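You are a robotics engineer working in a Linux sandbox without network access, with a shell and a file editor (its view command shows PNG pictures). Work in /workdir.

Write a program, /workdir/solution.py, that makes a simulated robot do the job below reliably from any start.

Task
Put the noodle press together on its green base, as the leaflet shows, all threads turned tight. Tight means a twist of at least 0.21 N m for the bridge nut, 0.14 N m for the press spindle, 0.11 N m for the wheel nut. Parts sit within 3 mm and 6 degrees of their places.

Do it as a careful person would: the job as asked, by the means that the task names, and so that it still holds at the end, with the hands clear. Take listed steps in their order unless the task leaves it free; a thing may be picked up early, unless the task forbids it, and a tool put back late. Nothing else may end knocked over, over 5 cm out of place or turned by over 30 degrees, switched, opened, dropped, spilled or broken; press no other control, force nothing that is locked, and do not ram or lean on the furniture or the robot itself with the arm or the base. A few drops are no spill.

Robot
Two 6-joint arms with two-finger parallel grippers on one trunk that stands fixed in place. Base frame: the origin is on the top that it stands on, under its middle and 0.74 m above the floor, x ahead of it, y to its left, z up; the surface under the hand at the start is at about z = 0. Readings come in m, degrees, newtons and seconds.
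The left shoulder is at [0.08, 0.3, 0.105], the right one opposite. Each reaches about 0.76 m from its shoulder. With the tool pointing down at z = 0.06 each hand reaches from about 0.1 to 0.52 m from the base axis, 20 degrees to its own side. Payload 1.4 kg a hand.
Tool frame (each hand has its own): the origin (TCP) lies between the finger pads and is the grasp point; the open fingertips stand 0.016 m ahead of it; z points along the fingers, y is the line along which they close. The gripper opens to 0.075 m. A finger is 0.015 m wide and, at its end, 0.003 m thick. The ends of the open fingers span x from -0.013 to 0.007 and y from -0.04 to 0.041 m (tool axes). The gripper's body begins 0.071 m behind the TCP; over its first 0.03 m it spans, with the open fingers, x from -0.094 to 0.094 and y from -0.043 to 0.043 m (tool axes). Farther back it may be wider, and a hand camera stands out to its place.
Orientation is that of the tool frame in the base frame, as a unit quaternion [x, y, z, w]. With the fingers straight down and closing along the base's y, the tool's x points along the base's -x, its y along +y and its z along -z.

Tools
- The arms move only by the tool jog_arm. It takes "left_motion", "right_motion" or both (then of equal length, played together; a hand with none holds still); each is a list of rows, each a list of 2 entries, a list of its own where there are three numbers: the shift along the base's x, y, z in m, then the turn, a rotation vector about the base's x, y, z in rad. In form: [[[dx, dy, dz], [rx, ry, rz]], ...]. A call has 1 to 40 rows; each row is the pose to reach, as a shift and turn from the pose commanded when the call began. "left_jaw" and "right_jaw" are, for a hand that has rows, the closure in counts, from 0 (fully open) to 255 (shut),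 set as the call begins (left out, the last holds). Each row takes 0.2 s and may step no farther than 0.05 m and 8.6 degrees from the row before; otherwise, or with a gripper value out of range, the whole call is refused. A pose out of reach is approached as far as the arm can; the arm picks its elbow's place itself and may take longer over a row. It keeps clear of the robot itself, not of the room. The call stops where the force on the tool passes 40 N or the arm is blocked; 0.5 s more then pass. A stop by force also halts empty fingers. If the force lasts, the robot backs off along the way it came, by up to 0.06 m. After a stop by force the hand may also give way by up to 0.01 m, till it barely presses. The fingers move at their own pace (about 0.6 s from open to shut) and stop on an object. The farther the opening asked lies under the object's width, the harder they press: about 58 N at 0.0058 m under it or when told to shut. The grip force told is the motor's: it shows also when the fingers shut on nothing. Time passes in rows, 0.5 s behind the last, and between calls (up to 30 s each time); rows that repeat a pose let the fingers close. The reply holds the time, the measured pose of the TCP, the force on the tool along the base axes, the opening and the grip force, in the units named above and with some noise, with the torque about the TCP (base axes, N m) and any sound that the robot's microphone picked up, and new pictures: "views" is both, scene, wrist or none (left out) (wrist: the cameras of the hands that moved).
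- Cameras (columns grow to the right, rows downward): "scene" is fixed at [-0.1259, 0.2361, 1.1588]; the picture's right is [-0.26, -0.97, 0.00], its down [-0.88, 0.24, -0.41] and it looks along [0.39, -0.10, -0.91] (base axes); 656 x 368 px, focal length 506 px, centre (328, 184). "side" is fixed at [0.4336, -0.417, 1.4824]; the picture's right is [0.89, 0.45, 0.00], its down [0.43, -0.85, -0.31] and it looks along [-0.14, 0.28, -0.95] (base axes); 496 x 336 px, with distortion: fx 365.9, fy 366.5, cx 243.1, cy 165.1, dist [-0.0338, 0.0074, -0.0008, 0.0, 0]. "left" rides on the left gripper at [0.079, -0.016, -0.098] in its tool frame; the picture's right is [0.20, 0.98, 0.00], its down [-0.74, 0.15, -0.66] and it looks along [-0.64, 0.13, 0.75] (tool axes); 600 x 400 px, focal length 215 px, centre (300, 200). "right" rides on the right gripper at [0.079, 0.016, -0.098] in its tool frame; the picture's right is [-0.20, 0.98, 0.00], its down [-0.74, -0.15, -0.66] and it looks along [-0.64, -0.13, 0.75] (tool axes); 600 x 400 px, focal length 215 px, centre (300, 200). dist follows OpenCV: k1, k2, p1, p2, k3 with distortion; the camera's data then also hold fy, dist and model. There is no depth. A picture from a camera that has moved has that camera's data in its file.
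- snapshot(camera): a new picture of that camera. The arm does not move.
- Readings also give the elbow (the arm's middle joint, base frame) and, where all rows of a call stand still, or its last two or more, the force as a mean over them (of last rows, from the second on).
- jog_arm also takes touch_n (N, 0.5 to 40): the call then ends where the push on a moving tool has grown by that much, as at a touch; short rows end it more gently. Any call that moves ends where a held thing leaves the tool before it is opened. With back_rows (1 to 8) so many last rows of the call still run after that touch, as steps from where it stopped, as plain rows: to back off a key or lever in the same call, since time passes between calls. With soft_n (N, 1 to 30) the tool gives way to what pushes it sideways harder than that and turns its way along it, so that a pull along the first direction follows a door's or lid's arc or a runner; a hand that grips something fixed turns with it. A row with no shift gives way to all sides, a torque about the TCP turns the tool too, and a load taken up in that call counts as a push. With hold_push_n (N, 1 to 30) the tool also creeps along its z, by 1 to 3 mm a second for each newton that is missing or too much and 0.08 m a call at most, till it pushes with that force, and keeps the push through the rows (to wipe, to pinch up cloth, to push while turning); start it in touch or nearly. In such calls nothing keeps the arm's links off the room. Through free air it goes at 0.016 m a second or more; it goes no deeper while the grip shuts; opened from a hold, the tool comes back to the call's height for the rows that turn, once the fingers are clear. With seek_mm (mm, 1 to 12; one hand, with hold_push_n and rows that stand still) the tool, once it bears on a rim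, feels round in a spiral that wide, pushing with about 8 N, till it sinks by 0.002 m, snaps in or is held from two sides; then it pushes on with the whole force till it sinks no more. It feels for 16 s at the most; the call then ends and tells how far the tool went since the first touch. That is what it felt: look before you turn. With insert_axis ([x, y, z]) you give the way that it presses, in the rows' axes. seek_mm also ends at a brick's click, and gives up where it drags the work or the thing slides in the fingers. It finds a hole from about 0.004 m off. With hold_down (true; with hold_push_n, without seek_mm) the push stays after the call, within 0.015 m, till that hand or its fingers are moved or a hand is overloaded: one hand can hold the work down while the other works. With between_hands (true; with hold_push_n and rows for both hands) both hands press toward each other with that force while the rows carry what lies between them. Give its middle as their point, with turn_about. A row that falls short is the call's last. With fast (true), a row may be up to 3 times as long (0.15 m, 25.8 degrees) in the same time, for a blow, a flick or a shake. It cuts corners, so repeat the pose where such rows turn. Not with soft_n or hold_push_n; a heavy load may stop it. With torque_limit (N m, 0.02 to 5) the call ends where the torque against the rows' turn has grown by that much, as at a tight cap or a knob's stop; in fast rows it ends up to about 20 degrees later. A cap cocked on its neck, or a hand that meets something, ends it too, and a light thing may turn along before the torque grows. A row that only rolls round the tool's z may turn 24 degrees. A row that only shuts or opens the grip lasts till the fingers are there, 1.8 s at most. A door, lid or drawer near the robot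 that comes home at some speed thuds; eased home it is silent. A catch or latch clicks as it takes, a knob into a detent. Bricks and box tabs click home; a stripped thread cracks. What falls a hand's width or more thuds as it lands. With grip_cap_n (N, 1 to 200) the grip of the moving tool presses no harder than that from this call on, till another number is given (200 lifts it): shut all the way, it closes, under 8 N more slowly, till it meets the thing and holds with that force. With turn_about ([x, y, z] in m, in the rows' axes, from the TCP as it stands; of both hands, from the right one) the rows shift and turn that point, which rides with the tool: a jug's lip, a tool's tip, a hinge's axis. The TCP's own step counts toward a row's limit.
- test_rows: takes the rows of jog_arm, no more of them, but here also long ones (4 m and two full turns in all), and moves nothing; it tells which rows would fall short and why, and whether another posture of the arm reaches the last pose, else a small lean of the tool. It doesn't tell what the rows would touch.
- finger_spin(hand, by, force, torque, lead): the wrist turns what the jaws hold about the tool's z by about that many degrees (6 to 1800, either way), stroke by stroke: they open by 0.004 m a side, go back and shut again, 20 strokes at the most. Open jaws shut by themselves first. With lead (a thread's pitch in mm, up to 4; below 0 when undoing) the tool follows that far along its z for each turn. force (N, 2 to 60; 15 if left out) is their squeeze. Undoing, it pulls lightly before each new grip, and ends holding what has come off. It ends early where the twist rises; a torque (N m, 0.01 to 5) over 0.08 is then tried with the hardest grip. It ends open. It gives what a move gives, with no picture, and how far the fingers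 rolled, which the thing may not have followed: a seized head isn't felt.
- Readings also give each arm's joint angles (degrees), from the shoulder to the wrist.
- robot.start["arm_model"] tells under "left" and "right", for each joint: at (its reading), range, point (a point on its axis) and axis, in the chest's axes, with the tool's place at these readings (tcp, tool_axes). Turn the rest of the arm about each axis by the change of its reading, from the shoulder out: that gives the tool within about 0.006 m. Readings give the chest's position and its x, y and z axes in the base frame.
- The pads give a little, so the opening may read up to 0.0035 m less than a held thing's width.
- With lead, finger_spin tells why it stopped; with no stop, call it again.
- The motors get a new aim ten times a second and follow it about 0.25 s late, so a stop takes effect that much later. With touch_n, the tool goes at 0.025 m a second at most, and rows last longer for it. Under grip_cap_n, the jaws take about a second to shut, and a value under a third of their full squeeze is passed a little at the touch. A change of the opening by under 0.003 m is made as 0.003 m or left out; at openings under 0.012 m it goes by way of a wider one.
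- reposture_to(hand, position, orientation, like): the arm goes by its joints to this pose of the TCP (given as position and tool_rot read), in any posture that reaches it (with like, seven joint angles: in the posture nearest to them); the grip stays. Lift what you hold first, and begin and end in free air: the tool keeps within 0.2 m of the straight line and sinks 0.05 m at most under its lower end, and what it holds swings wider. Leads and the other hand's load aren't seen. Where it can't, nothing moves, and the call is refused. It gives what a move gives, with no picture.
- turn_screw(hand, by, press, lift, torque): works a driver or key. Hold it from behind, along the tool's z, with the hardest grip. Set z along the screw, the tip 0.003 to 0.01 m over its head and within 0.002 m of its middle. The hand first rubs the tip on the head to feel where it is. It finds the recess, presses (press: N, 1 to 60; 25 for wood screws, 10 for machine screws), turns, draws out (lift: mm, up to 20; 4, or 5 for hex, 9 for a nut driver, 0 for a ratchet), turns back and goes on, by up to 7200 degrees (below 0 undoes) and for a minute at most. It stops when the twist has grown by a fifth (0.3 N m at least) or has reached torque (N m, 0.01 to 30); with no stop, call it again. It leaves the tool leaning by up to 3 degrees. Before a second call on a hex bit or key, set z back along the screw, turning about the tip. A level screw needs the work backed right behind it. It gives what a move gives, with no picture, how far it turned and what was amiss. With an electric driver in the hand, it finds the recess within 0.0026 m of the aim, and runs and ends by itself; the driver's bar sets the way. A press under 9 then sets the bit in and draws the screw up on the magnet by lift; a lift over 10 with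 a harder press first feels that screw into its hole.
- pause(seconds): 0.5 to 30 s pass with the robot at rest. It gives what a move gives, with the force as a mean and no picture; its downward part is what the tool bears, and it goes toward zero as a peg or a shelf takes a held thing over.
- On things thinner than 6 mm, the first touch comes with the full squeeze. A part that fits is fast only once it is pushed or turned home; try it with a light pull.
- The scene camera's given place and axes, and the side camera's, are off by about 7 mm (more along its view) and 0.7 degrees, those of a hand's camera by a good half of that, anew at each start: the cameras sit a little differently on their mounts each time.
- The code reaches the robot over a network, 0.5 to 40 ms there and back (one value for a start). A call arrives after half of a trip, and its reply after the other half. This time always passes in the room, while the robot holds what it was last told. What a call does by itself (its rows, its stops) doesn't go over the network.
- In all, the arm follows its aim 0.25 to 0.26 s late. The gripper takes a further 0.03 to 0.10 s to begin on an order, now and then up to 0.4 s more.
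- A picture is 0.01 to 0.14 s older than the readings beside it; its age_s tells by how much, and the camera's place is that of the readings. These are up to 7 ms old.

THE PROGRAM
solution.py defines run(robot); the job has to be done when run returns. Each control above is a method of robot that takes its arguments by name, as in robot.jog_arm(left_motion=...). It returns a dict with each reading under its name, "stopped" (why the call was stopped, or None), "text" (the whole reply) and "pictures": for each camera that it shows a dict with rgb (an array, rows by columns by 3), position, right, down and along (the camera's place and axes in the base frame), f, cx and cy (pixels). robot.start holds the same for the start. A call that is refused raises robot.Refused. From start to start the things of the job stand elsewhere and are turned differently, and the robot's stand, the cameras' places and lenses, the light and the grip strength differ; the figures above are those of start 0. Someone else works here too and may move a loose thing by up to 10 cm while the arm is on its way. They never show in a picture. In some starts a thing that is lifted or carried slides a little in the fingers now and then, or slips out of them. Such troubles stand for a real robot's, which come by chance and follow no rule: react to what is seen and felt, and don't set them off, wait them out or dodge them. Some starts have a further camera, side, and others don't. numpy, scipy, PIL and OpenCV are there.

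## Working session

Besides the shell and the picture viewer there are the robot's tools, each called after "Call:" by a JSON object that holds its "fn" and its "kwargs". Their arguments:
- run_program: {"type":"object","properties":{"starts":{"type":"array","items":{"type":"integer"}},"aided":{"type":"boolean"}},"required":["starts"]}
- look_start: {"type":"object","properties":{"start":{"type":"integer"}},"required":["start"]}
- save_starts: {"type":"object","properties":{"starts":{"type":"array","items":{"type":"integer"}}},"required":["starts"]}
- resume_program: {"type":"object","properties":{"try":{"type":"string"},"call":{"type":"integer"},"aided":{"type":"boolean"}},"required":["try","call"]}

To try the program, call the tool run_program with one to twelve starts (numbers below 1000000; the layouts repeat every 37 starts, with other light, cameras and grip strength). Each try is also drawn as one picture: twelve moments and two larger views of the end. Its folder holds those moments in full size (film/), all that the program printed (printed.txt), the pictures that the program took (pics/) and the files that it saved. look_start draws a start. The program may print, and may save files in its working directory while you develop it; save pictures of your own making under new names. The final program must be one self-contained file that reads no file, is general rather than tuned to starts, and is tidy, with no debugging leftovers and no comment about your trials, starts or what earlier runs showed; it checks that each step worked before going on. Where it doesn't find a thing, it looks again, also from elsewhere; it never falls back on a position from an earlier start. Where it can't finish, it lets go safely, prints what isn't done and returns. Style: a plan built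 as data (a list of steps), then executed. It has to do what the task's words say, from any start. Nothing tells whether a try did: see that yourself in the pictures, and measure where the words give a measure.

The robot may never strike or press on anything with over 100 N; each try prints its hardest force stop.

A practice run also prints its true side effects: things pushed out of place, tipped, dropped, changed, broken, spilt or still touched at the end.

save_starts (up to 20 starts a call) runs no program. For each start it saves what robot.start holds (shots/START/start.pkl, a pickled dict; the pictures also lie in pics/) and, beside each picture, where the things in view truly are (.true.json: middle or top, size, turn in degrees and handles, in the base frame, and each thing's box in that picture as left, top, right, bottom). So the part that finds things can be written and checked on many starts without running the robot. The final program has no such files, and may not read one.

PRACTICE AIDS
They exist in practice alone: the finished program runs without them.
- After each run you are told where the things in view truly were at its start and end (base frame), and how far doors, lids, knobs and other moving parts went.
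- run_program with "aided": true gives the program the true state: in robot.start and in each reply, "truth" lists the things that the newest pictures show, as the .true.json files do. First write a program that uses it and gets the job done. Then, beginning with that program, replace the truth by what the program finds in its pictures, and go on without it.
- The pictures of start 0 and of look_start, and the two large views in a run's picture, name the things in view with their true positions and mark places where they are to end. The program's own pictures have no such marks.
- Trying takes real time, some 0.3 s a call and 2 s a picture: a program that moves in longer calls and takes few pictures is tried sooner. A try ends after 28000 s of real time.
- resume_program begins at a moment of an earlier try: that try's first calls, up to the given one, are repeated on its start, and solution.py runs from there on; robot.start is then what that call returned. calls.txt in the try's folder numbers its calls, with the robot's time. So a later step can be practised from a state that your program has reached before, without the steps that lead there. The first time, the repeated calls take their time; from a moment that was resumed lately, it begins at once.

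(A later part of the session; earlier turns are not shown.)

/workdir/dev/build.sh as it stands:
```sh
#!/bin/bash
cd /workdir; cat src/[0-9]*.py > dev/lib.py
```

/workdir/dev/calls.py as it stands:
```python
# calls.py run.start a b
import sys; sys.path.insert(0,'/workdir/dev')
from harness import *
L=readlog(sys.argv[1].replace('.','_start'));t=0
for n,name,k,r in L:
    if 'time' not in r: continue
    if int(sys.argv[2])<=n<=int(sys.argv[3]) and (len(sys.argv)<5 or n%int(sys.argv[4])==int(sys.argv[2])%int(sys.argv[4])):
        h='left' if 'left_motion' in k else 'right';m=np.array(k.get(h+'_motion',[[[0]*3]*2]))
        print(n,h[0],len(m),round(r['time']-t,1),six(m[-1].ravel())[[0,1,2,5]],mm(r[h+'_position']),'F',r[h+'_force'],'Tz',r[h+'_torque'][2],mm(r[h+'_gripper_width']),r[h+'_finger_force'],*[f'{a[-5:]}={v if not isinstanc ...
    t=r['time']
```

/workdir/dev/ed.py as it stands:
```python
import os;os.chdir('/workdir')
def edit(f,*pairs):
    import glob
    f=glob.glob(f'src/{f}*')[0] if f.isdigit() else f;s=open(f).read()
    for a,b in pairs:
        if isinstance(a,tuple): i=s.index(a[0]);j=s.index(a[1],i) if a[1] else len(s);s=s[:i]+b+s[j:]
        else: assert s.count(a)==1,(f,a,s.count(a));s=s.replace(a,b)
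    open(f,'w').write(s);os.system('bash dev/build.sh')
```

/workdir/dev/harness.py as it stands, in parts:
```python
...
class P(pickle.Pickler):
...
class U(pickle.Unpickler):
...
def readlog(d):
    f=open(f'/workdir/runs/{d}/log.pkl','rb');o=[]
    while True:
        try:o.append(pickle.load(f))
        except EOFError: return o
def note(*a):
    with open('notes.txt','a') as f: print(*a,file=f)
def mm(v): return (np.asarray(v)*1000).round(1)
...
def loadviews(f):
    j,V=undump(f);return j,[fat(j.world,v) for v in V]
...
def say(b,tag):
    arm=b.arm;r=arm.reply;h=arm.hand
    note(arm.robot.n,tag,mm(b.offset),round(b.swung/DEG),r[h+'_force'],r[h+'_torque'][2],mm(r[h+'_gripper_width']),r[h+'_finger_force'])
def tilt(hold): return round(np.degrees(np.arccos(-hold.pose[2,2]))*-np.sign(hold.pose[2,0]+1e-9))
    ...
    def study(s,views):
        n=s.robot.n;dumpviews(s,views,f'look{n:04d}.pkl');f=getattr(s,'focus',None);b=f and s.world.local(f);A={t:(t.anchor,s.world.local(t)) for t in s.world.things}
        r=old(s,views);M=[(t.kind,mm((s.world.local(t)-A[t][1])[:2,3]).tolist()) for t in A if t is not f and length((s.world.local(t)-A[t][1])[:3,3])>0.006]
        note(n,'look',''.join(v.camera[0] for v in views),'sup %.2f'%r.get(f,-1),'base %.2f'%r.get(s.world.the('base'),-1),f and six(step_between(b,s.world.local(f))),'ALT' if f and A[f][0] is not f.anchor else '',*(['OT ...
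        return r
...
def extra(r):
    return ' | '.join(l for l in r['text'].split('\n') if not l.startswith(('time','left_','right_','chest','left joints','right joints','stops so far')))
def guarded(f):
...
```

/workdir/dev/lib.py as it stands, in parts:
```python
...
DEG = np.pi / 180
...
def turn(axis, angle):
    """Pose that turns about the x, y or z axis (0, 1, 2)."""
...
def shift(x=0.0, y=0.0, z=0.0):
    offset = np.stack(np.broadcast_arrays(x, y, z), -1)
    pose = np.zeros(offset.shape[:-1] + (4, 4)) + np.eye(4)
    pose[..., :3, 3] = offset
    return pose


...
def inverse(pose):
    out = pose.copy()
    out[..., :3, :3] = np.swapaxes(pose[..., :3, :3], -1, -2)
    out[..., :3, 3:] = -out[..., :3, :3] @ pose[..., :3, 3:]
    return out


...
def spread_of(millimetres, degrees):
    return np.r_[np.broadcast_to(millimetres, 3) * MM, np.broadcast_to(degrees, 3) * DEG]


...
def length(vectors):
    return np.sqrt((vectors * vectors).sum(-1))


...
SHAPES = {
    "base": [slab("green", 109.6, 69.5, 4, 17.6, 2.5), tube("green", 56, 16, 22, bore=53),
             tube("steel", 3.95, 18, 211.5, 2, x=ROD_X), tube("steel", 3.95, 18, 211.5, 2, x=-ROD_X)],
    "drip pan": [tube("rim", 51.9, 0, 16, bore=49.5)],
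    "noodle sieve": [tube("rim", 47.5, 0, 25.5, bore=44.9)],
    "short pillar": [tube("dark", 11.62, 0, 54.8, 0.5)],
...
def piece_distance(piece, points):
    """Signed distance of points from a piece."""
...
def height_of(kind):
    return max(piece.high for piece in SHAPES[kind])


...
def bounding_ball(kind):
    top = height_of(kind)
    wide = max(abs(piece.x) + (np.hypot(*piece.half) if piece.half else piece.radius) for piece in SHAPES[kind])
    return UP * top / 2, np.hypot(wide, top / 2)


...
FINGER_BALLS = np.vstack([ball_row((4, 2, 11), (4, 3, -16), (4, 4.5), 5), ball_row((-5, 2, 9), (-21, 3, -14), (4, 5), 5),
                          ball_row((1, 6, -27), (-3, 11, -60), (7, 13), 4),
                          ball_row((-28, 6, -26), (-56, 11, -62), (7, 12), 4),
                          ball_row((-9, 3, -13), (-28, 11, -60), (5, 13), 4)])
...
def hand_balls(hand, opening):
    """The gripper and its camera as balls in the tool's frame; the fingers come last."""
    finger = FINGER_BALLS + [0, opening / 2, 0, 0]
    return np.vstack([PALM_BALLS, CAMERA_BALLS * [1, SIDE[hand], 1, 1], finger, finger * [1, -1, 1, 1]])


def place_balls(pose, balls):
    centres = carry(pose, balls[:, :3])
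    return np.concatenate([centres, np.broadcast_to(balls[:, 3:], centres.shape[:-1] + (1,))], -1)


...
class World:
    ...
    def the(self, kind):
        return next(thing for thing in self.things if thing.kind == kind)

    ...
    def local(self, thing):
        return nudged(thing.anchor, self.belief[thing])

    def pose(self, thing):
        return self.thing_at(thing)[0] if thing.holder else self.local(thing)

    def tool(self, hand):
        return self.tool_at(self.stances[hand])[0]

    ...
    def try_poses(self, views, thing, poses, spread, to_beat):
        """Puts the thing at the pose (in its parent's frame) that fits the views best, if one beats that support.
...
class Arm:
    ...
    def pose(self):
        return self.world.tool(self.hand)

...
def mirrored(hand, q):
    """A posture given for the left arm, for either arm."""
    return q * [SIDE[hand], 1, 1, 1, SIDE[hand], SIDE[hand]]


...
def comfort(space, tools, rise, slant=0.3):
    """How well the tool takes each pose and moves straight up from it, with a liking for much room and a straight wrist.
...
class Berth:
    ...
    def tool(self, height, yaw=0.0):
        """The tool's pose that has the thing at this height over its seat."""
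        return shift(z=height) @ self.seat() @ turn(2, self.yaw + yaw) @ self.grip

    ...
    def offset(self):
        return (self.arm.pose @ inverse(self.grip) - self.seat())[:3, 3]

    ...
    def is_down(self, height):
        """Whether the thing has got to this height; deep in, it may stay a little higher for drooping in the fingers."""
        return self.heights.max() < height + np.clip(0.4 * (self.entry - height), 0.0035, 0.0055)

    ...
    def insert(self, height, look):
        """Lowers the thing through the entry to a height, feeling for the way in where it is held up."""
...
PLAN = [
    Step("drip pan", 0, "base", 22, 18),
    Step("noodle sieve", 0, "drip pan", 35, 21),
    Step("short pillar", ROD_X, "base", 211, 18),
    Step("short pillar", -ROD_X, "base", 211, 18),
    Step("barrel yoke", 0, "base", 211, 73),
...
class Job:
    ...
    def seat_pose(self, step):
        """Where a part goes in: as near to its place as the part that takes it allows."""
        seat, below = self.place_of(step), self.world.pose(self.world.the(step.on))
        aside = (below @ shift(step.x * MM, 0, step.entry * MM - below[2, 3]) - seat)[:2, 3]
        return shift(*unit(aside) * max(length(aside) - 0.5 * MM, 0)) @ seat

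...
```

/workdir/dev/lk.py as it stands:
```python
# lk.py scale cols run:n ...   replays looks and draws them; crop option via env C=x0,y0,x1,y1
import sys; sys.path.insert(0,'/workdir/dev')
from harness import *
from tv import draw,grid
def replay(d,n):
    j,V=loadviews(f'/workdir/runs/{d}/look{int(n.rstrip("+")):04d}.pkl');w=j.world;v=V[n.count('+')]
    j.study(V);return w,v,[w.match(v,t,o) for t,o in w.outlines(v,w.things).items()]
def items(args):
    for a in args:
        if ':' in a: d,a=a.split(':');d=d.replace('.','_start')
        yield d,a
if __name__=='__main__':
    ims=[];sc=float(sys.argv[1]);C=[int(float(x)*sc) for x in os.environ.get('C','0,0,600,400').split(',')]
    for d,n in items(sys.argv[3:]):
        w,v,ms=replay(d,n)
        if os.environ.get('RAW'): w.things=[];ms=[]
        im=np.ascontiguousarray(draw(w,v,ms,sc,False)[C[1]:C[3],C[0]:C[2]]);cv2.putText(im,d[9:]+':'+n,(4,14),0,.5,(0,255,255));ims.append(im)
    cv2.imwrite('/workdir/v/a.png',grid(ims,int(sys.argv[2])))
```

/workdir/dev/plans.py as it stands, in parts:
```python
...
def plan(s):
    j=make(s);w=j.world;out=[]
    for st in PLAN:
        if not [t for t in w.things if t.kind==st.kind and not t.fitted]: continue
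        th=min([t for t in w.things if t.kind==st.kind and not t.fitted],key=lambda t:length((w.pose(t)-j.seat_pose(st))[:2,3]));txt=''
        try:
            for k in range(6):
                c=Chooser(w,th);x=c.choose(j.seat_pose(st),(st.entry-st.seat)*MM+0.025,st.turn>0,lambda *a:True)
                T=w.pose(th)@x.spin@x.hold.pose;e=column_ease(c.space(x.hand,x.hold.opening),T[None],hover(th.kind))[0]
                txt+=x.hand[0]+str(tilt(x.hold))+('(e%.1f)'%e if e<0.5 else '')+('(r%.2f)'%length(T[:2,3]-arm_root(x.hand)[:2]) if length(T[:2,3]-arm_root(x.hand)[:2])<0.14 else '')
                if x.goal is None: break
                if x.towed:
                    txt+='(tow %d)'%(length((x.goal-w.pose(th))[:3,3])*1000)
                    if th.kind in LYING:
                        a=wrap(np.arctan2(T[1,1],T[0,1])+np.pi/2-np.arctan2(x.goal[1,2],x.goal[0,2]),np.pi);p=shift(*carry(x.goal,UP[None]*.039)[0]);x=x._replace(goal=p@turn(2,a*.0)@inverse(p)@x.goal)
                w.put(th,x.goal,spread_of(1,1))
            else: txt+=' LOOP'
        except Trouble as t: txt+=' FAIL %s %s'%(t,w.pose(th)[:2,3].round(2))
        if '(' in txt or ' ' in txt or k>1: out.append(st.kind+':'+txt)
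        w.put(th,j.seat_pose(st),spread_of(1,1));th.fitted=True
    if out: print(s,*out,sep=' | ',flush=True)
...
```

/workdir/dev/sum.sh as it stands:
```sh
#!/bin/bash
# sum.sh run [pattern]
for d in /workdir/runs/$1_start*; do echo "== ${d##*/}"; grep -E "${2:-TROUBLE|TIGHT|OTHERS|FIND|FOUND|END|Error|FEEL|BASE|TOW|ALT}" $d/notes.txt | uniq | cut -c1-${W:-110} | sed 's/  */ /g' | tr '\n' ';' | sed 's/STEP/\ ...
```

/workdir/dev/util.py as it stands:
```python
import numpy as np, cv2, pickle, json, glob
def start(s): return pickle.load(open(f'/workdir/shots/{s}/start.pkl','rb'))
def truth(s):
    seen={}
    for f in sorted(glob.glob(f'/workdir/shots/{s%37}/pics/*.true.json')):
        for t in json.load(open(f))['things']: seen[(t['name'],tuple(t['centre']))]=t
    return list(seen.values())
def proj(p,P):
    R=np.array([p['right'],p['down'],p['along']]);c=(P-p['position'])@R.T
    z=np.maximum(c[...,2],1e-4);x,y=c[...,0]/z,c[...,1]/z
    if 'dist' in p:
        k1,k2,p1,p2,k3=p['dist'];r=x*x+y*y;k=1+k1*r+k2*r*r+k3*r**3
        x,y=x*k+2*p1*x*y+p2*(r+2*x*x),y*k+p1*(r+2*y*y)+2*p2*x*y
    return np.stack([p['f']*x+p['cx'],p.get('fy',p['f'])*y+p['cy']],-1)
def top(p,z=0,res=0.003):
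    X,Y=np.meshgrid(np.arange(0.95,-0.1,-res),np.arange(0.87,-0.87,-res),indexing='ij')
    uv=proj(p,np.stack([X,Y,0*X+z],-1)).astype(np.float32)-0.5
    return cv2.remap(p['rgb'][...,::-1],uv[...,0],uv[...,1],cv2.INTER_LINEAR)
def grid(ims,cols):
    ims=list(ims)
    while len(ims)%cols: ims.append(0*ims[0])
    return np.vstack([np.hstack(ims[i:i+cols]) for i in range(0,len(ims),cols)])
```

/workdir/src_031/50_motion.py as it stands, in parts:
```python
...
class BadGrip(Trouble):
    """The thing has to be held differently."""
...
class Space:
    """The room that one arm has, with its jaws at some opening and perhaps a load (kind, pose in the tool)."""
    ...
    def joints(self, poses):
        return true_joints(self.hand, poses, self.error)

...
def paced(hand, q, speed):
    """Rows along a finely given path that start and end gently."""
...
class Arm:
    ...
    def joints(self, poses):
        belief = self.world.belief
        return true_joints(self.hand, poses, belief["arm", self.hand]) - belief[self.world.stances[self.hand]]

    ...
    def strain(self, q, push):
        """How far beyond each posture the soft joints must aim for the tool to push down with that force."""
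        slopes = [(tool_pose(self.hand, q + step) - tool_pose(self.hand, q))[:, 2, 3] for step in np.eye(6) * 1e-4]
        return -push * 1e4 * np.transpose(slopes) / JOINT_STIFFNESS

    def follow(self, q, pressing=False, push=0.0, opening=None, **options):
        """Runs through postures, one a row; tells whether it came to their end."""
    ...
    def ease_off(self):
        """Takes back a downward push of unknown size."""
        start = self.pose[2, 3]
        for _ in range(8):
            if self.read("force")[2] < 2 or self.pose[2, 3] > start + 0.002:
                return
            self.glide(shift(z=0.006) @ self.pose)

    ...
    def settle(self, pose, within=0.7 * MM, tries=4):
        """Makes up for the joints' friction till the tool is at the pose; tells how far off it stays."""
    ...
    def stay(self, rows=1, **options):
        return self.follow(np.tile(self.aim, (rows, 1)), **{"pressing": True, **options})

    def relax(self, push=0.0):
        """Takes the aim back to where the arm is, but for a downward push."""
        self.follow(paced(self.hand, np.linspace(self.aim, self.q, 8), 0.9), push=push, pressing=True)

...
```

```bash
cd /workdir; W=70 dev/sum.sh 031 "TROUBLE|TIGHT|FIND|END|Error|BASE|TOW"
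```

```text
== 031_start108
TROUBLE barrel yoke: it can't be set down as it is held;559 TIGHT 2116 [ 2. -0.5 1.1] -17 [0.0, -2.0, 0.6] 0.35 27.1 51.1;642 TIGHT 2120 [0.7 2.6 2. ] -18 [2.0, -0.1, 0.5] 0.39 26.7 50.8;757 TIGHT 2058 [0.1 2.3 4.5] -18 [4.3, 2.1, 0.5] 0.33 24.8 51.0;932 TIGHT 2117 [-0.9 0.5 1.3] -18 [0.0, -0.3, 2.3] 0.34 22.8 30.1;END;
== 031_start43
TROUBLE drip pan: it doesn't go in;BASE SOUGHT 0.3 [ 0.361 -0.049];551 TIGHT 2183 [ 2.7 -0.2 1.6] -17 [0.5, -1.6, 1.1] 0.36 27.0 52.2;660 TIGHT 2247 [1.1 3.6 1.5] -18 [0.9, -1.5, 0.5] 0.36 26.7 51.9;775 TIGHT 2068 [-0.3 1.9 4.1] -18 [1.4, -1.7, 0.2] 0.28 24.7 52.4;TROUBLE hand wheel: it isn't where it was;932 TIGHT 2102 [1.8 1.9 1.8] -18 [3.4, 1.2, 2.6] 0.2 22.6 28.1;END;
== 031_start44
TROUBLE drip pan: it isn't where it was;BASE SOUGHT 0.4 [0.361 0.248];549 TIGHT 2096 [-0. 0.6 1.3] -18 [1.5, -1.9, 0.6] 0.37 27.0 49.6;644 TIGHT 2155 [3.1 0.8 2.1] -18 [0.5, -1.8, 2.5] 0.41 27.0 49.7;TROUBLE press spindle: it doesn't go in;TROUBLE press spindle: the thread has not caught;725 FIND;816 TIGHT 2125 [2.6 1.3 4.3] -19 [1.0, 0.4, -2.2] 0.39 24.8 50.3;944 TIGHT 2144 [3.1 2.2 2.4] -18 [1.9, -1.9, 1.6] 0.24 22.5 50.5;END;
== 031_start45
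TROUBLE short pillar: it can't be set down as it is held;TROUBLE short pillar: it doesn't go in;TROUBLE short pillar: it can't be set down as it is held;BASE SOUGHT 0.4 [0.36 0.15];658 TIGHT 2119 [1.7 0.6 1.2] -18 [0.3, -1.4, 0.9] 0.38 26.8 49.1;765 TIGHT 2279 [2.9 1.5 1.7] -18 [0.5, -2.1, 2.7] 0.34 26.8 50.7;876 TIGHT 2094 [2. 0.4 4.2] -18 [0.5, -1.1, -0.1] 0.34 24.9 50.2;1003 TIGHT 2086 [0.4 0.3 2.1] -18 [-0.8, -1.3, 1.0] 0.33 22.6 32.3;END;
== 031_start46
TROUBLE short pillar: it doesn't go in;TROUBLE short pillar: it can't be set down as it is held;607 TIGHT 2109 [2.1 0.7 1.7] -17 [-0.7, -0.4, 1.5] 0.37 26.7 42.1;695 TIGHT 2122 [0.8 3.1 2. ] -16 [0.5, 0.7, 0.5] 0.46 26.6 58.3;782 TIGHT 2070 [ 3.1 -0.8 4.9] -19 [1.3, -2.2, 0.7] 0.29 25.1 33.4;912 TIGHT 2202 [0.3 3.1 1.9] -18 [2.5, -0.6, 2.1] 0.35 22.8 35.1;END;
== 031_start47
TROUBLE short pillar: it can't be set down as it is held;TROUBLE thrust pad: it slipped out of the fingers;364 FIND;588 TIGHT 2112 [3.1 0.7 3. ] -18 [0.7, -2.3, 2.0] 0.36 26.9 32.7;687 TIGHT 2174 [0.5 2.4 0.6] -18 [2.2, 0.4, 0.1] 0.32 26.6 57.0;TROUBLE press spindle: it slipped out of the fingers;735 FIND;821 TIGHT 2069 [ 2.6 -0.1 4.3] -18 [-0.7, -2.8, 1.7] 0.28 24.8 44.5;BASE SOUGHT 0.9 [ 0.362 -0.05 ];BASE SOUGHT 0.6 [ 0.361 -0.05 ];BASE SOUGHT 0.4 [ 0.361 -0.05 ];992 TIGHT 2111 [0.7 2.4 0.9] -18 [2.9, 1.2, 1.3] 0.33 22.8 25.9;END;
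== 031_start65
TROUBLE noodle sieve: it isn't where it was;BASE SOUGHT 1.5 [0.359 0.051];535 TIGHT 2203 [2.7 0.8 2.5] -18 [1.5, -3.1, 2.5] 0.37 27.1 50.9;620 TIGHT 2129 [-0.4 2.3 1.7] -18 [-1.1, -0.6, -1.0] 0.39 26.7 51.1;625 TOW left [0.522 0.043] [0.501 0.161];639 FIND;759 TIGHT 2074 [2.8 0.1 3.8] -18 [0.0, 0.6, 0.6] 0.26 24.8 51.5;TROUBLE hand wheel: it doesn't go in;TROUBLE wheel nut: row 2 steps farther than a row can; nothing moved;926 TIGHT 2104 [ 2.3 -0.5 1.2] -18 [-0.2, -0.7, 1.1] 0.31 22.9 50.9;END;
== 031_start93
TROUBLE thrust pad: it isn't where it was;299 FIND;549 TIGHT 2158 [0. 2.8 2. ] -17 [4.2, -0.5, 2.7] 0.58 26.5 57.1;646 TIGHT 2239 [0.8 2.7 1.8] -18 [-0.5, -1.3, 0.4] 0.34 26.5 57.1;756 TIGHT 2077 [0.9 2.4 4.3] -19 [2.3, 0.1, 0.8] 0.28 24.7 43.1;TROUBLE hand wheel: it isn't where it was;907 TIGHT 2081 [1.3 2.4 1.6] -18 [0.6, -0.3, -0.1] 0.36 22.9 29.5;END;
```

```bash
cd /workdir; s(){ echo "== $1"; grep -B${3:-7} "$2" runs/031_start$1/notes.txt | grep -v "STATE done\|PLACED" | cut -c1-135 | sed 's/  */ /g'; }; s 108 "TROUBLE" 5; s 45 TROUBLE 8; s 46 TROUBLE 10; s 47 "can't be" 5; s 43 "pan: it" 8
```

```text
== 108
185 choose left 40 
189 look l sup 0.95 base 0.77 [-0.3 -1.1 0.2 -0. -0.2 0.1] 
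191 look l sup 0.93 base 0.67 [ 0.3 -0. 0. -0. 0. 0.1] 
196 look l sup 0.76 base 0.72 [-1.9 0.1 -0.3 -3.6 0.8 -5.9] 
196 STATE picked 66.0 t=379
TROUBLE barrel yoke: it can't be set down as it is held
== 45
115 !! head pan, tilt: [10.9, 53.3]
116 !! head pan, tilt: [10.9, 53.3]
117 !! head pan, tilt: [10.9, 53.3]
118 !! head pan, tilt: [10.9, 53.3]
119 !! head pan, tilt: [10.9, 53.3]
120 !! head pan, tilt: [10.9, 53.3]
121 look l sup 1.00 base -1.00 [-0.5 1.5 0.5 -0.9 -0.4 1.5] 
121 STATE picked 22.4 t=227
TROUBLE short pillar: it can't be set down as it is held
--
168 !! head pan, tilt: [10.9, 53.3]
169 !! head pan, tilt: [10.9, 53.3]
170 !! head pan, tilt: [10.9, 53.3]
171 !! head pan, tilt: [10.9, 53.3]
172 !! head pan, tilt: [10.9, 53.3]
173 !! head pan, tilt: [10.9, 53.3]
174 !! head pan, tilt: [10.9, 53.3]
174 WITHDRAWN True [ 0.7 -0. 204. ] 1 [1.1, -0.1, -1.2] 0.01 22.0 50.2
TROUBLE short pillar: it doesn't go in
TROUBLE short pillar: it can't be set down as it is held
--
199 !! head pan, tilt: [10.9, 53.3]
200 !! head pan, tilt: [10.9, 53.3]
201 !! head pan, tilt: [10.9, 53.3]
202 !! head pan, tilt: [10.9, 53.3]
203 !! head pan, tilt: [10.9, 53.3]
204 !! head pan, tilt: [10.9, 53.3]
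205 look r sup 0.50 base 0.65 [ 0.4 2.4 -6.6 -1.1 -4.2 -1.5] ALT
205 STATE picked 23.0 t=378
TROUBLE short pillar: it can't be set down as it is held
== 46
112 look lr sup 0.88 base 0.89 [-0.1 -0. 0.4 -0. 0.1 -0.2] 
114 look lr sup 0.87 base 0.87 [ 0. -0.1 -0. 0. -0.2 -0.1] 
118 look lr sup 0.87 base 0.89 [ 0.1 -0. -0.2 0.1 -0.1 0.1] 
118 FEEL [176.1] [ 0.8 -0.5 176.1] 0 [-7.5, 4.2, 8.2] 0.0 22.1 58.5
119 !! the left tool went since the first touch: [0.0019, -0.0018, -0.0996]
119 FELT [77.3] [ 5.7 -2.3 77.3] 0 [0.0, 0.3, 0.6] 0.0 22.1 57.9
123 !! stopped in row 4 (left hand): the arm was blocked (hand on something outside); the commanded pose is now the measured one
124 !! stopped in row 5 (left hand): the arm was blocked (hand on something outside); the commanded pose is now the measured one
125 look lr sup 0.93 base 0.82 [ 3.8 0.4 -11.3 -0.5 16. 0. ] ALT
139 WITHDRAWN True [ 0.6 -0.8 205.2] -1 [-0.6, 0.5, -1.4] 0.02 22.0 58.5
TROUBLE short pillar: it doesn't go in
TROUBLE short pillar: it can't be set down as it is held
== 47
140 choose right 61 
144 look r sup 0.47 base -1.00 [ 2.4 -7.5 -0.4 0. -0. 0. ] 
146 look r sup 0.40 base -1.00 [-0.4 1.4 0.1 0. -0. 0. ] 
150 look r sup 0.69 base -1.00 [ 0.8 1.1 -5.1 -0.6 0.1 2. ] 
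150 STATE picked 22.8 t=283
TROUBLE short pillar: it can't be set down as it is held
--
164 choose left 61 
168 look l sup 0.67 base 0.54 [-0.3 0.9 -0.1 0. -0. 0. ] 
170 look l sup 0.77 base 0.45 [ 0.2 0.5 -0.3 -0. -0. -0. ] 
176 look l sup 0.71 base 0.52 [ 0. 0.8 2.8 -0.4 -1.6 0.7] 
176 STATE picked 22.4 t=329
TROUBLE short pillar: it can't be set down as it is held
== 43
47 STATE picked 2.7 t=114
51 look lr sup 0.77 base 0.75 [-0.3 -0.5 1.2 2. 0.4 0.2] 
53 look lr sup 0.87 base 0.76 [ 0.2 -0.1 -0.3 0.6 -0.1 -0.4] 
60 look lr sup 0.90 base 0.76 [-0.1 0.1 -0.1 -0. 0.2 -0.2] 
62 look lr sup 0.89 base 0.76 [ 0. 0. -0. 0.1 -0. -0.4] 
62 inserted [ 0.6 -0.1 3.4] 0 [0.9, 0.5, 6.3] 0.02 2.7 51.9
63 look lr sup 0.89 base 0.76 [ 0. -0. -0.1 0.2 0. -0.5] 
65 WITHDRAWN True [ 0.6 -0.1 19.1] 1 [-1.3, -0.6, -1.8] -0.03 2.7 51.5
TROUBLE drip pan: it doesn't go in
```

```bash
cd /workdir; sed -i "s/'chest','left joints'/'chest','head pan','left joints'/" dev/harness.py; sed -i 's/e=column_ease(/e=comfort(/' dev/plans.py; s(){ echo "== $1"; grep -v "head pan" runs/031_start$1/notes.txt | grep -B${3:-7} -A${4:-0} "$2"  | grep -v "STATE done\|PLACED" | cut -c1-135 | sed 's/  */ /g'; }; s 45 "doesn't go" 12; s 44 "spindle: it doesn" 14 16; s 65 "wheel: it doesn" 10;  s 65 "row 2" 6 2; cd dev; python calls.py 031.46 113 126
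```

```text
== 45
135 choose left 61 
139 look l sup 0.86 base 0.82 [-0.3 0.4 -0.1 0. -0. -0. ] 
141 look l sup 1.00 base 0.79 [ 0.2 -0.3 0. -0. 0. 0. ] 
145 look l sup 1.00 base 0.81 [ 0.1 1.1 -0.2 -0.7 0.3 0.9] 
145 STATE picked 22.2 t=262
148 look lr sup 0.92 base 0.87 [-0.1 -0.1 0.3 0.1 -0.3 -0.1] 
150 look lr sup 0.94 base 0.84 [ 0. -0. 0. -0. 0.1 -0.1] 
155 look lr sup 0.89 base 0.76 [ 0.8 -0.3 -1.8 0.1 1.5 -0.5] 
155 FEEL [174.4] [ 1.9 -0.1 174.4] 0 [-6.6, 1.7, 7.1] 0.02 22.2 49.9
156 FELT [75.4] [ 6.4 0.7 75.4] 0 [4.0, -2.0, 1.8] 0.01 22.0 50.0
160 look lr sup 0.84 base 0.69 [ 3.3 -0.4 -9.3 -0.2 12.3 -0.8] ALT
174 WITHDRAWN True [ 0.7 -0. 204. ] 1 [1.1, -0.1, -1.2] 0.01 22.0 50.2
TROUBLE short pillar: it doesn't go in
== 44
STEP 14 press spindle
649 choose right 75 
653 look r sup 0.70 base -1.00 [ 1.6 0.6 0.1 -0. 0. 1.5] ALT
655 look r sup 0.58 base -1.00 [-0. 0.4 0. -0. 0. 0.1] ALT
662 look r sup 0.76 base -1.00 [ 0.6 0.1 -1.9 0.5 2. 0.7] 
662 STATE picked 25.0 t=1395
665 look lr sup 0.62 base -1.00 [ 0. -0.3 0.1 0.1 -1. -0.4] 
667 look lr sup 0.63 base -1.00 [22.1 4. 10.8 0.2 -0.9 -1.7] ALT
674 inserted [-1.1 1.2 4.7] 1 [3.6, 4.8, 2.2] -0.03 25.0 50.1
675 look lr sup 0.65 base -1.00 [ 0.9 3.5 -10.3 -0.2 10.8 1.7] ALT
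678 !! right hand out of reach, approached as far as the arm can: row 3 (row 3: the arm is stretched; short by 0.004 m and 0.0 degrees)
686 WITHDRAWN True [-16.6 -21.4 37.7] 0 [1.0, 0.4, -1.5] -0.04 25.0 49.3
TROUBLE press spindle: it doesn't go in
690 look lr sup 0.18 base 0.83 [ 0. 0. -0. 0. 0. -0.] 
692 look lr sup 0.16 base 0.82 [ 0. 0. -0. 0. 0. 0.] 
698 !! stopped in row 6 (right hand): the arm was blocked; the commanded pose is now the measured one
699 !! right hand out of reach, approached as far as the arm can: row 4 (row 4: joint 3 at its end (1 is at the shoulder); short by 0.0
700 !! right hand out of reach, approached as far as the arm can: row 4 (row 4: joint 3 at its end (1 is at the shoulder); short by 0.0
701 !! right hand out of reach, approached as far as the arm can: row 4 (row 4: joint 3 at its end (1 is at the shoulder); short by 0.0
702 !! right hand out of reach, approached as far as the arm can: row 5 (row 5: joint 3 at its end (1 is at the shoulder); short by 0.0
703 !! right hand out of reach, approached as far as the arm can: row 4 (row 4: joint 3 at its end (1 is at the shoulder); short by 0.0
704 !! right hand out of reach, approached as far as the arm can: row 5 (row 5: joint 3 at its end (1 is at the shoulder); short by 0.0
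705 look lr sup 0.39 base 0.83 [-0.6 0.6 -1.1 -0.4 0.5 0.4] 
705 inserted [ 2.2 0.6 11.5] 2 [1.8, 1.1, 0.0] -0.06 25.0 49.7
706 look lr sup 0.41 base 0.82 [-0. -0.2 -0.3 -0.3 0.1 -0.3] 
707 !! right hand out of reach, approached as far as the arm can: row 2 (row 2: joint 3 at its end (1 is at the shoulder); short by 0.0
709 WITHDRAWN True [-0.5 -1.7 55.2] 2 [-0.2, -1.1, -0.7] -0.01 25.0 49.8
TROUBLE press spindle: the thread has not caught
714 look lr sup 0.17 base 0.74 [ 0. 0. -0. -0. 0. 0.] 
== 65
775 look l sup 0.66 base -1.00 [-2.6 0.1 1. -1.5 -1.8 -0.8] 
775 STATE picked 6.7 t=1803
778 look lr sup 0.82 base 0.91 [ 0. -0.4 -0.2 0.6 -0.4 0.2] 
780 look lr sup 0.86 base 0.91 [ 0.1 0.1 -0.6 0.2 0.5 0.7] 
785 look lr sup 0.89 base 0.93 [-2. -0.8 -0.6 1.4 0.3 -1.9] 
785 FEEL [23.4] [ 2.1 -0.2 23.4] 1 [-1.2, 1.1, 5.8] -0.07 6.7 51.1
786 !! the left tool went since the first touch: [0.0027, 0.0003, -0.0028] | stopped in row 1 (left hand): it sank and bears again, or 
786 FELT [23.3] [ 5.2 0.3 23.3] 1 [-0.4, 0.6, 0.3] -0.03 6.9 50.9
789 look lr sup 0.87 base 0.92 [-3.3 1.3 4.2 -1.2 2.6 -5. ] ALT
792 WITHDRAWN True [-3.5 -0.9 36.6] 5 [-0.8, 0.5, -1.8] 0.01 6.7 50.9
TROUBLE hand wheel: it doesn't go in
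== 65
469 look lr sup 0.70 base -1.00 [-0.1 0.2 0.4 -0.4 -1. 0.1] 
471 pulled [ 0.8 -0.3 7.1] -105 [-4.0, -0.7, -7.3] -0.01 27.1 50.9
475 look lr sup 0.89 base 0.88 [-0.9 0.4 -0.8 -0.1 0.1 0. ] 
476 STATE screw t=785
481 look lr sup 0.88 base 0.79 [-0.2 -0.5 -0.1 0.4 -0.1 0.1] 
stroke left 46 115
519 !! stopped in row 22 (left hand): the torque grew by the amount asked; the commanded pose is now the measured one
521 twist 0.17 29.6
523 twist 0.31 27.2
--
837 look lr sup 0.74 base 0.97 [ 0. 0. 0.3 0. -0.4 -0.1] 
837 FEEL [9.4] [-1.6 2.3 9.4] 0 [-0.1, 0.0, 4.5] -0.01 22.7 51.1
838 !! the right tool went since the first touch: [-0.0003, -0.0022, -0.0009]
842 FELT [5.4] [-0.5 0.5 5.4] 0 [0.7, 2.2, 0.6] -0.01 22.9 51.2
842 inserted [-0.5 0.5 5.4] 0 [0.7, 2.2, 0.6] -0.01 22.9 51.2
843 look lr sup 0.75 base 0.97 [-0.5 -0. -0.7 0. 0.5 -0.2] 
TROUBLE wheel nut: row 2 steps farther than a row can; nothing moved
847 look lr sup 0.86 base 0.97 [ 0.1 0.1 0.1 -0.1 0.5 0.2] 
849 look lr sup 0.87 base 0.97 [-0.1 -0.1 -0.1 0.1 -0.1 -0.1] 
113 l 4 1.8 [ -1.3   1.8 -17.1  -0.2] [355.1  86.2 265.6] F [0.2, -0.6, 0.7] Tz 0.03 22.1 58.2 
114 l 1 0.7 [0. 0. 0. 0.] [355.1  86.2 265.6] F [0.5, 0.0, 1.6] Tz 0.0 22.1 58.1 views=wrist 
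115 l 1 1.1 [ 1.9  0.5 -5.1  0.1] [356.4  87.  259.7] F [0.3, -0.8, -0.1] Tz 0.02 22.1 58.1 
116 l 4 1.3 [  0.5  -0.3 -11.6   0. ] [357.   85.2 248.9] F [2.0, -1.1, 1.2] Tz -0.03 22.1 57.9 
117 l 6 1.8 [ -0.1   0.6 -40.   -0. ] [355.3  87.8 237.7] F [-7.5, 4.2, 8.2] Tz 0.0 22.1 58.5 
118 l 1 0.7 [0. 0. 0. 0.] [355.2  87.8 237.7] F [-7.0, 3.0, 8.8] Tz 0.01 22.1 58.0 views=wrist 
119 l 1 8.3 [0. 0. 0. 0.] [357.1  85.2 138.9] F [0.0, 0.3, 0.6] Tz 0.0 22.1 57.9 ush_n=6 ek_mm=5 _axis=[0, 0, -1] the left tool went since the first touch: [0.0019, -0.0018, -0.0996]
120 l 6 1.7 [ -4.1   1.2 -40.2   0. ] [356.1  84.  103. ] F [1.8, -1.5, 1.9] Tz 0.02 22.1 57.6 
121 l 7 1.9 [ -4.    2.3 -36.9   0. ] [356.   83.3  71.8] F [3.4, -2.8, 0.9] Tz -0.01 22.1 58.3 
122 l 5 1.6 [ -4.3   3.  -11.6   0. ] [356.4  83.3  70.5] F [5.5, -3.8, 2.1] Tz -0.01 22.1 58.2 
123 l 4 1.8 [ -5.3   3.5 -10.9   0. ] [356.9  82.6  71.3] F [0.5, 0.4, 1.7] Tz -0.02 22.1 58.2 stopped in row 4 (left hand): the arm was blocked (hand on something outside); t
124 l 5 2.0 [ -6.6   4.7 -12.4   0. ] [356.1  82.9  73.2] F [0.5, -0.3, 2.1] Tz -0.03 22.1 58.5 stopped in row 5 (left hand): the arm was blocked (hand on something outside); t
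125 l 1 0.7 [0. 0. 0. 0.] [356.1  82.9  73.3] F [-0.6, 0.2, 1.1] Tz -0.02 22.1 58.2 views=wrist 
126 l 5 2.5 [-0.   0.4 14.2  0. ] [355.9  83.2  83.7] F [2.8, -2.4, -0.9] Tz -0.01 22.1 58.6 
```

```bash
cd /workdir/dev; export OMP_NUM_THREADS=1; cat > t26.py <<'E'
from harness import *
d,a,b=sys.argv[1].replace('.','_start'),int(sys.argv[2]),int(sys.argv[3]);L=readlog(d);j,V=loadviews(f'/workdir/runs/{d}/look{a:04d}.pkl');j.robot=None;j.study(V);w=j.world;t=j.wanted;h=t.holder
step=min([s for s in PLAN if s.kind==t.kind],key=lambda s:length((j.seat_pose(s)-w.pose(t))[:2,3]))
for n,name,k,r in L:
    if a<=n<=b and 'time' in r:
        w.note(r);P=w.pose(t);S=j.seat_pose(step);B=hand_balls(h,r[h+'_gripper_width']);Bb=place_balls(inverse(w.pose(w.the('base')))@w.tool(h),B);g=np.min([piece_distance(p,Bb) for p in SHAPES['base']],0)-B[:,3];g=g[:-2*len(FINGER_BALLS)]
        print(n,mm((P-S)[:3,3]),'lean',(P[:2,2]/DEG).round(1),'tooltilt %.1f'%np.degrees(np.arccos(-w.tool(h)[2,2])),w.tool(h)[:2,2].round(1),r[h+'_force'],r[h+'_torque'],'gap',mm(g.min()),mm(B[g.argmin(),:3]))
E
python t26.py 031.46 114 126; python t26.py 031.45 150 160; python lk.py 0.8 2 031.44:665+ 667+
```

```text
114 [ -2.1  -0.6 202.1] lean [ 0.3 -0. ] tooltilt 60.7 [ 0.8 -0.4] [0.5, 0.0, 1.6] [-0.01, 0.04, 0.0] gap 111.7 [-10.  10. -84.]
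115 [ -0.8   0.2 196.2] lean [0.4 0.1] tooltilt 60.6 [ 0.8 -0.4] [0.3, -0.8, -0.1] [0.03, 0.06, 0.02] gap 106.6 [-10.  10. -84.]
116 [ -0.1  -1.4 185.3] lean [0.1 0.1] tooltilt 60.9 [ 0.8 -0.4] [2.0, -1.1, 1.2] [0.01, 0.1, -0.03] gap 97.0 [-10.  10. -84.]
117 [  1.   -0.5 174.8] lean [-3.4  2.7] tooltilt 65.3 [ 0.8 -0.5] [-7.5, 4.2, 8.2] [0.19, 0.34, 0.0] gap 89.6 [-10. -10. -84.]
118 [  1.   -0.5 174.8] lean [-3.4  2.7] tooltilt 65.3 [ 0.8 -0.5] [-7.0, 3.0, 8.8] [0.16, 0.3, 0.01] gap 89.6 [-10. -10. -84.]
119 [ 5.8 -2.4 76.9] lean [-6.8  3.6] tooltilt 68.7 [ 0.8 -0.5] [0.0, 0.3, 0.6] [-0.01, -0.02, 0.0] gap 32.5 [-85.   10.7 -62. ]
120 [ 5.8 -4.1 41.3] lean [-7.9  4.6] tooltilt 70.1 [ 0.8 -0.5] [1.8, -1.5, 1.9] [0.01, 0.02, 0.02] gap 23.1 [-85.   10.7 -62. ]
121 [ 6.2 -4.7 10.8] lean [-8.9  5.2] tooltilt 71.3 [ 0.8 -0.5] [3.4, -2.8, 0.9] [0.08, 0.03, -0.01] gap 25.3 [-85.   10.7 -62. ]
122 [ 7.7 -5.5 10. ] lean [-10.4   6.4] tooltilt 73.2 [ 0.8 -0.5] [5.5, -3.8, 2.1] [0.21, 0.2, -0.01] gap 28.5 [-85.   10.7 -62. ]
123 [ 9.5 -7.2 11.5] lean [-12.2   7.8] tooltilt 75.6 [ 0.8 -0.5] [0.5, 0.4, 1.7] [0.05, 0.04, -0.02] gap 32.0 [-85.   10.7 -62. ]
124 [ 9.1 -7.4 13.8] lean [-12.9   8.4] tooltilt 76.5 [ 0.8 -0.5] [0.5, -0.3, 2.1] [0.23, 0.36, -0.03] gap 34.2 [-85.   10.7 -62. ]
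125 [ 9.2 -7.4 13.9] lean [-12.9   8.4] tooltilt 76.5 [ 0.8 -0.5] [-0.6, 0.2, 1.1] [0.14, 0.23, -0.02] gap 34.3 [-85.   10.7 -62. ]
126 [ 8.9 -7.  24.1] lean [-12.6   8.2] tooltilt 76.2 [ 0.8 -0.5] [2.8, -2.4, -0.9] [0.01, 0.01, -0.01] gap 33.8 [-85.   10.7 -62. ]
150 [ -0.4  -0.  205.2] lean [0.4 0.3] tooltilt 60.9 [ 0.9 -0.2] [0.1, -0.6, 0.5] [0.04, 0.0, 0.05] gap 113.6 [-10.  10. -84.]
151 [ -1.3  -0.2 195.4] lean [0.6 0.1] tooltilt 60.7 [ 0.9 -0.2] [1.1, 0.4, 0.8] [-0.01, 0.04, -0.01] gap 106.0 [-10.  10. -84.]
152 [  0.5   0.4 196.5] lean [-0.1  0.1] tooltilt 61.4 [ 0.9 -0.2] [0.7, 0.8, 0.4] [-0.03, 0.06, -0.02] gap 105.9 [-10.  10. -84.]
153 [  1.1  -0.3 184.3] lean [0.  0.1] tooltilt 61.3 [ 0.9 -0.2] [0.3, 1.5, 1.3] [-0.01, 0.02, 0.0] gap 95.7 [-10.  10. -84.]
154 [  4.7  -0.8 172.3] lean [-4.8  1. ] tooltilt 66.2 [ 0.9 -0.2] [-6.6, 1.7, 7.1] [0.02, 0.3, 0.02] gap 85.0 [-10.  10. -84.]
155 [  4.7  -0.8 172.2] lean [-4.8  1. ] tooltilt 66.2 [ 0.9 -0.2] [-6.8, 2.4, 8.1] [0.05, 0.29, 0.0] gap 84.9 [-10.  10. -84.]
156 [ 8.8  0.3 74.6] lean [-10.1   0.5] tooltilt 71.4 [ 0.9 -0.2] [4.0, -2.0, 1.8] [-0.02, 0.04, 0.01] gap 32.8 [-85.   10.7 -62. ]
157 [10.3 -0.6 44.4] lean [-12.    0.9] tooltilt 73.4 [ 0.9 -0.2] [3.3, -1.4, 2.1] [0.02, 0.06, -0.04] gap 26.7 [-85.   10.7 -62. ]
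158 [12.2 -1.6 15.3] lean [-14.3   1.4] tooltilt 75.7 [ 1.  -0.2] [3.9, 0.5, 2.5] [0.0, 0.03, -0.04] gap 30.4 [-85.   10.7 -62. ]
159 [12.8 -1.5 12.7] lean [-15.    1.5] tooltilt 76.5 [ 1.  -0.2] [-9.7, 3.3, 11.4] [0.3, 1.88, -0.17] gap 31.6 [-85.   10.7 -62. ]
160 [12.9 -1.5 13. ] lean [-15.    1.6] tooltilt 76.5 [ 1.  -0.2] [0.6, -0.6, 1.1] [0.03, 0.21, 0.02] gap 31.8 [-85.   10.7 -62. ]
```

View /workdir/v/a.png

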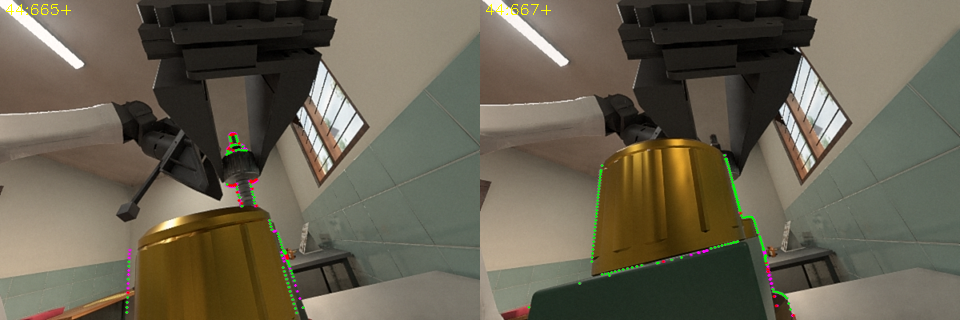

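```bash
cd /workdir/dev; export OMP_NUM_THREADS=1; grep -A22 "thread has not" ../runs/031_start44/notes.txt | cut -c1-130| sed 's/  */ /g'; python - <<'E'
from ed import edit
edit('65',('''    """An arm's work on a thing at its seat, which is entered from some height above it."""

    def __init__(self, arm, thing, seat, entry, turning):
''','''    """An arm's work on a thing at its seat, which is entered from some height above it.

    Where the hand has no room to go all the way, the thing may be left to slide the rest, up to a limit.
    """

    def __init__(self, arm, thing, seat, entry, turning, slide=0.0):
'''),(('''        rates = comfort(Space(''','''        self.yaw, free ='''),'''        space = Space(self.world, arm.hand, arm.hold.opening, None, [thing], mirrored(OTHER[arm.hand], PARK))
        rests = np.arange(0, slide + MM, 0.008)
        rates = np.array([comfort(space, self.tool(rest, yaws), entry + 0.022 - rest) for rest in rests])
        if rates.max() < 0:
            raise BadGrip("it can't be set down as it is held")
        self.rest, rates = next((rest, row) for rest, row in zip(rests, rates) if row.max() > 0)
'''),('''        if len(self.holes) == 1:
            arm.stay(hold_push_n=6, seek_mm=5, insert_axis=[0, 0, -1], pressing=False)
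            arm.ease_off()
''','''        if len(self.holes) == 1:
            self.straighten(0.002)
            arm.stay(hold_push_n=6, seek_mm=5, insert_axis=[0, 0, -1], pressing=False)
            arm.ease_off()
            if 0.02 < self.offset[2] < self.entry - 0.02:
                self.straighten(0)
'''),('''    def feel(self):
''','''    def straighten(self, up):
        """Stops pressing, and brings the thing upright onto the seat's axis, so much higher."""
        self.arm.relax()
        self.arm.settle(self.tool(self.offset[2] + up), 0.9 * MM, 3)

    def feel(self):
'''),('''        q = paced(arm.hand, arm.joints(self.tool(height, np.linspace(start, end, 40))), speed)
        return arm.follow(np.vstack([arm.aim, q + arm.strain(q, push)]), **options)
''','''        q = arm.joints(self.tool(height, np.linspace(start, end, 40)))
        return arm.follow(np.vstack([arm.aim, paced(arm.hand, np.vstack([arm.aim, q + arm.strain(q, push)]), speed)]), **options)
'''),('''            for tries_left in range(len(self.holes), -1, -1):
''','''            for tries_left in range(max(len(self.holes), 2 * (goal == height and self.entry > 0.1)), -1, -1):
'''))
edit('65',('''range(max(len(self.holes), 2 * (goal == height and self.entry > 0.1)), -1, -1):''','''range(2 if self.entry > 0.1 or len(self.holes) > 1 else 1, -1, -1):'''))
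edit('70',('''        down, above = -world.tool(thing.holder)[2, :3], height_of(thing.kind) - inverse(world.local(thing))[2, 3]
''','''        top = max([0] + [piece.high for piece in SHAPES[thing.kind] if 2.2 * piece.radius > self.arms[thing.holder].opening])
        down, above = -world.tool(thing.holder)[2, :3], top - inverse(world.local(thing))[2, 3]
'''),('''(step.entry - step.seat) * MM, step.turn > 0)
''','''(step.entry - step.seat) * MM, step.turn > 0,
                      slide=0.04 if step.x and not step.turn else 0.0)
'''),('''            berth.insert(step.turn * MM, look)
''','''            berth.insert(step.turn * MM + berth.rest, look)
'''),('''berth.is_down(height) or''','''berth.is_down(height + berth.rest) or'''),('''berth.entry - height + 0.008)''','''berth.entry - height - berth.rest + 0.008)'''))
E
grep -n "def paced" -A10 ../src/50_motion.py >/dev/null; python calls.py 031.46 560 572
```

```text
TROUBLE press spindle: the thread has not caught
714 look lr sup 0.17 base 0.74 [ 0. 0. -0. -0. 0. 0.] 
716 look lr sup 0.18 base 0.75 [-0. -0. -0. -0. 0. -0.] 
724 look lr sup 0.11 base 0.82 [0. 0. 0. 0. 0. 0.] 
725 FIND
725 STATE find t=1505
728 look r sup -1.00 base -1.00 [0. 0. 0. 0. 0. 0.] 
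728 FOUND [ 0.358 -0.019 0.013] [ 0.87 -0.5 -0. ] [([0.357, -0.017, 0.013], 90, [-0.001, 0.027], 60.0)]
728 choose right 75 
731 look r sup 0.46 base 0.67 [ 0.5 -1.2 -0. 0. 0. 0.2] ALT
733 look r sup 0.49 base 0.46 [ 0.1 1.4 -0. 0. 0. -1.2] ALT
739 look r sup 0.82 base 0.62 [ 0.3 0.1 -2.2 0.3 1.8 0.7] 
739 STATE picked 25.0 t=1526
743 look lr sup 0.63 base 0.76 [-0.2 -0.5 0.4 -0.1 -1.1 -0.6] 
745 look lr sup 0.72 base 0.76 [ 0.4 0.1 0. -0. 0. 0.1] 
753 look lr sup 0.55 base 0.77 [-0.3 0.8 0.4 -0.4 -0.3 1. ] 
755 inserted [ 1.2 -0.2 10.4] 0 [-0.7, -0.2, 0.5] -0.04 25.0 50.4
756 look lr sup 0.67 base 0.76 [ 0.1 1.2 0.2 -1.2 0.9 1.3] 
758 pulled [-2. 0.2 11.2] -76 [-0.7, -3.6, -4.4] 0.02 25.0 49.9
762 look lr sup 0.71 base 0.76 [ 0. -0.2 0.7 0.2 0.4 -0.1] 
763 STATE screw t=1566
769 look lr sup 0.64 base 0.66 [ 0.3 0.1 -0.1 0. -0.1 -0. ] 
stroke left 65 115
560 l 5 1.7 [ -0.5  -0.9 -28.4  -0. ] [355.1  83.3 218.3] F [-1.0, 1.3, -1.0] Tz 0.01 43.8 0.0 
561 l 1 0.8 [-0.  -0.1  2.7 -0.1] [355.5  84.  218.7] F [-0.9, 0.3, -2.2] Tz 0.0 43.8 0.0 
562 l 1 0.7 [-0.4 -0.7  2.4 -0.3] [354.5  82.7 222.1] F [1.1, -1.7, 0.0] Tz 0.03 43.8 0.0 
563 l 22 6.3 [   5.8    3.6    3.3 -109.8] [359.8  87.9 225.1] F [-2.0, -0.2, -2.1] Tz 0.03 27.2 29.0 cap_n=30.0 limit=0.15 t_jaw=255 
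564 l 18 4.3 [ -4.9  -2.8  -4.5 110.2] [354.2  84.  222.3] F [0.8, 0.7, -1.4] Tz -0.02 40.0 0.1 t_jaw=119 
565 l 22 7.1 [   6.5    2.5    2.9 -109.8] [359.9  86.9 226.8] F [0.7, -1.4, 2.2] Tz 0.03 27.0 27.2 cap_n=30.0 limit=0.15 t_jaw=255 
566 l 18 4.3 [ -5.1  -3.1  -4.6 110. ] [355.9  82.1 220.4] F [-0.7, 2.9, -3.9] Tz -0.01 40.0 0.0 t_jaw=119 
567 l 22 7.6 [   4.7    4.6    4.4 -110.1] [360.2  86.3 224.4] F [-1.8, 0.4, -1.6] Tz 0.01 27.2 27.1 cap_n=30.0 limit=0.15 t_jaw=255 
568 l 18 4.3 [ -5.1  -3.1  -4.6 110. ] [355.1  84.9 220.7] F [-0.8, 1.7, -0.7] Tz -0.03 40.0 0.0 t_jaw=119 
569 l 22 7.5 [   5.5    1.7    3.9 -110.2] [360.2  86.  225.1] F [-2.0, 0.0, -0.3] Tz 0.04 27.2 26.6 cap_n=30.0 limit=0.15 t_jaw=255 
570 l 18 4.3 [ -5.1  -3.1  -4.6 110. ] [356.6  83.  219.2] F [0.2, 1.3, -1.3] Tz -0.02 40.2 0.0 t_jaw=119 
571 l 22 8.1 [   4.     3.6    5.1 -109.8] [359.4  85.5 222.8] F [-3.8, -0.1, -3.1] Tz 0.04 27.2 27.1 cap_n=30.0 limit=0.15 t_jaw=255 
572 l 18 4.8 [ -5.1  -3.1  -4.6 110. ] [355.   83.4 220.2] F [0.6, 1.5, -1.6] Tz 0.0 40.2 0.0 t_jaw=119 
```

```bash
cd /workdir/dev; export OMP_NUM_THREADS=1; python - <<'E'
from ed import edit
edit('70',(('''        world, large = self.world, bounding_ball''','''    def check_headings'''),'''        world, arm, large = self.world, self.arms[thing.holder], bounding_ball(thing.kind)[1] > 0.025
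        top = max([0] + [piece.high for piece in SHAPES[thing.kind] if 2.2 * piece.radius > arm.opening])
        slides = [(drop, 0) for drop in np.arange(0, max(top - inverse(world.local(thing))[2, 3], MM), 0.007)]
        if support < 0.75:
            slides += product((0, 0.007), (0, -10, 10) if large else [0])
        poses = [shift(*-drop * arm.pose[2, :3]) @ turn(1, angle * DEG) @ world.local(thing) for drop, angle in dict.fromkeys(slides)]
        if support < 0.4:
            poses.append(inverse(arm.hold.pose))
        return world.try_poses(views, thing, poses, spread_of([2.5, 1, 2.5], [2, 4, 2] if large else [1, 2, 1]), support + 0.06)

'''))
E
grep -n "self.yaw\|hand_over" ../src/*.py
```

```text
../src/30_vision.py:260:        self.hand_over(thing, None, spread_of(1, 1))
../src/30_vision.py:271:    def hand_over(self, thing, holder, spread):
../src/50_motion.py:261:            self.world.hand_over(self.held, None, spread_of(1, 1))
../src/65_berth.py:14:        self.yaw = self.stroke = 0.0
../src/65_berth.py:22:        self.yaw, free = yaws[rates.argmax()], np.roll(rates > 0, -rates.argmax())
../src/65_berth.py:25:            self.yaw, self.stroke = self.yaw + ahead * 5 * DEG, min(ahead + behind, 27) * 5 * DEG
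../src/65_berth.py:34:        return shift(z=height) @ self.seat() @ turn(2, self.yaw + yaw) @ self.grip
../src/70_job.py:271:            world.hand_over(thing, arm.hand, spread_of(0.1, 0.1))
```

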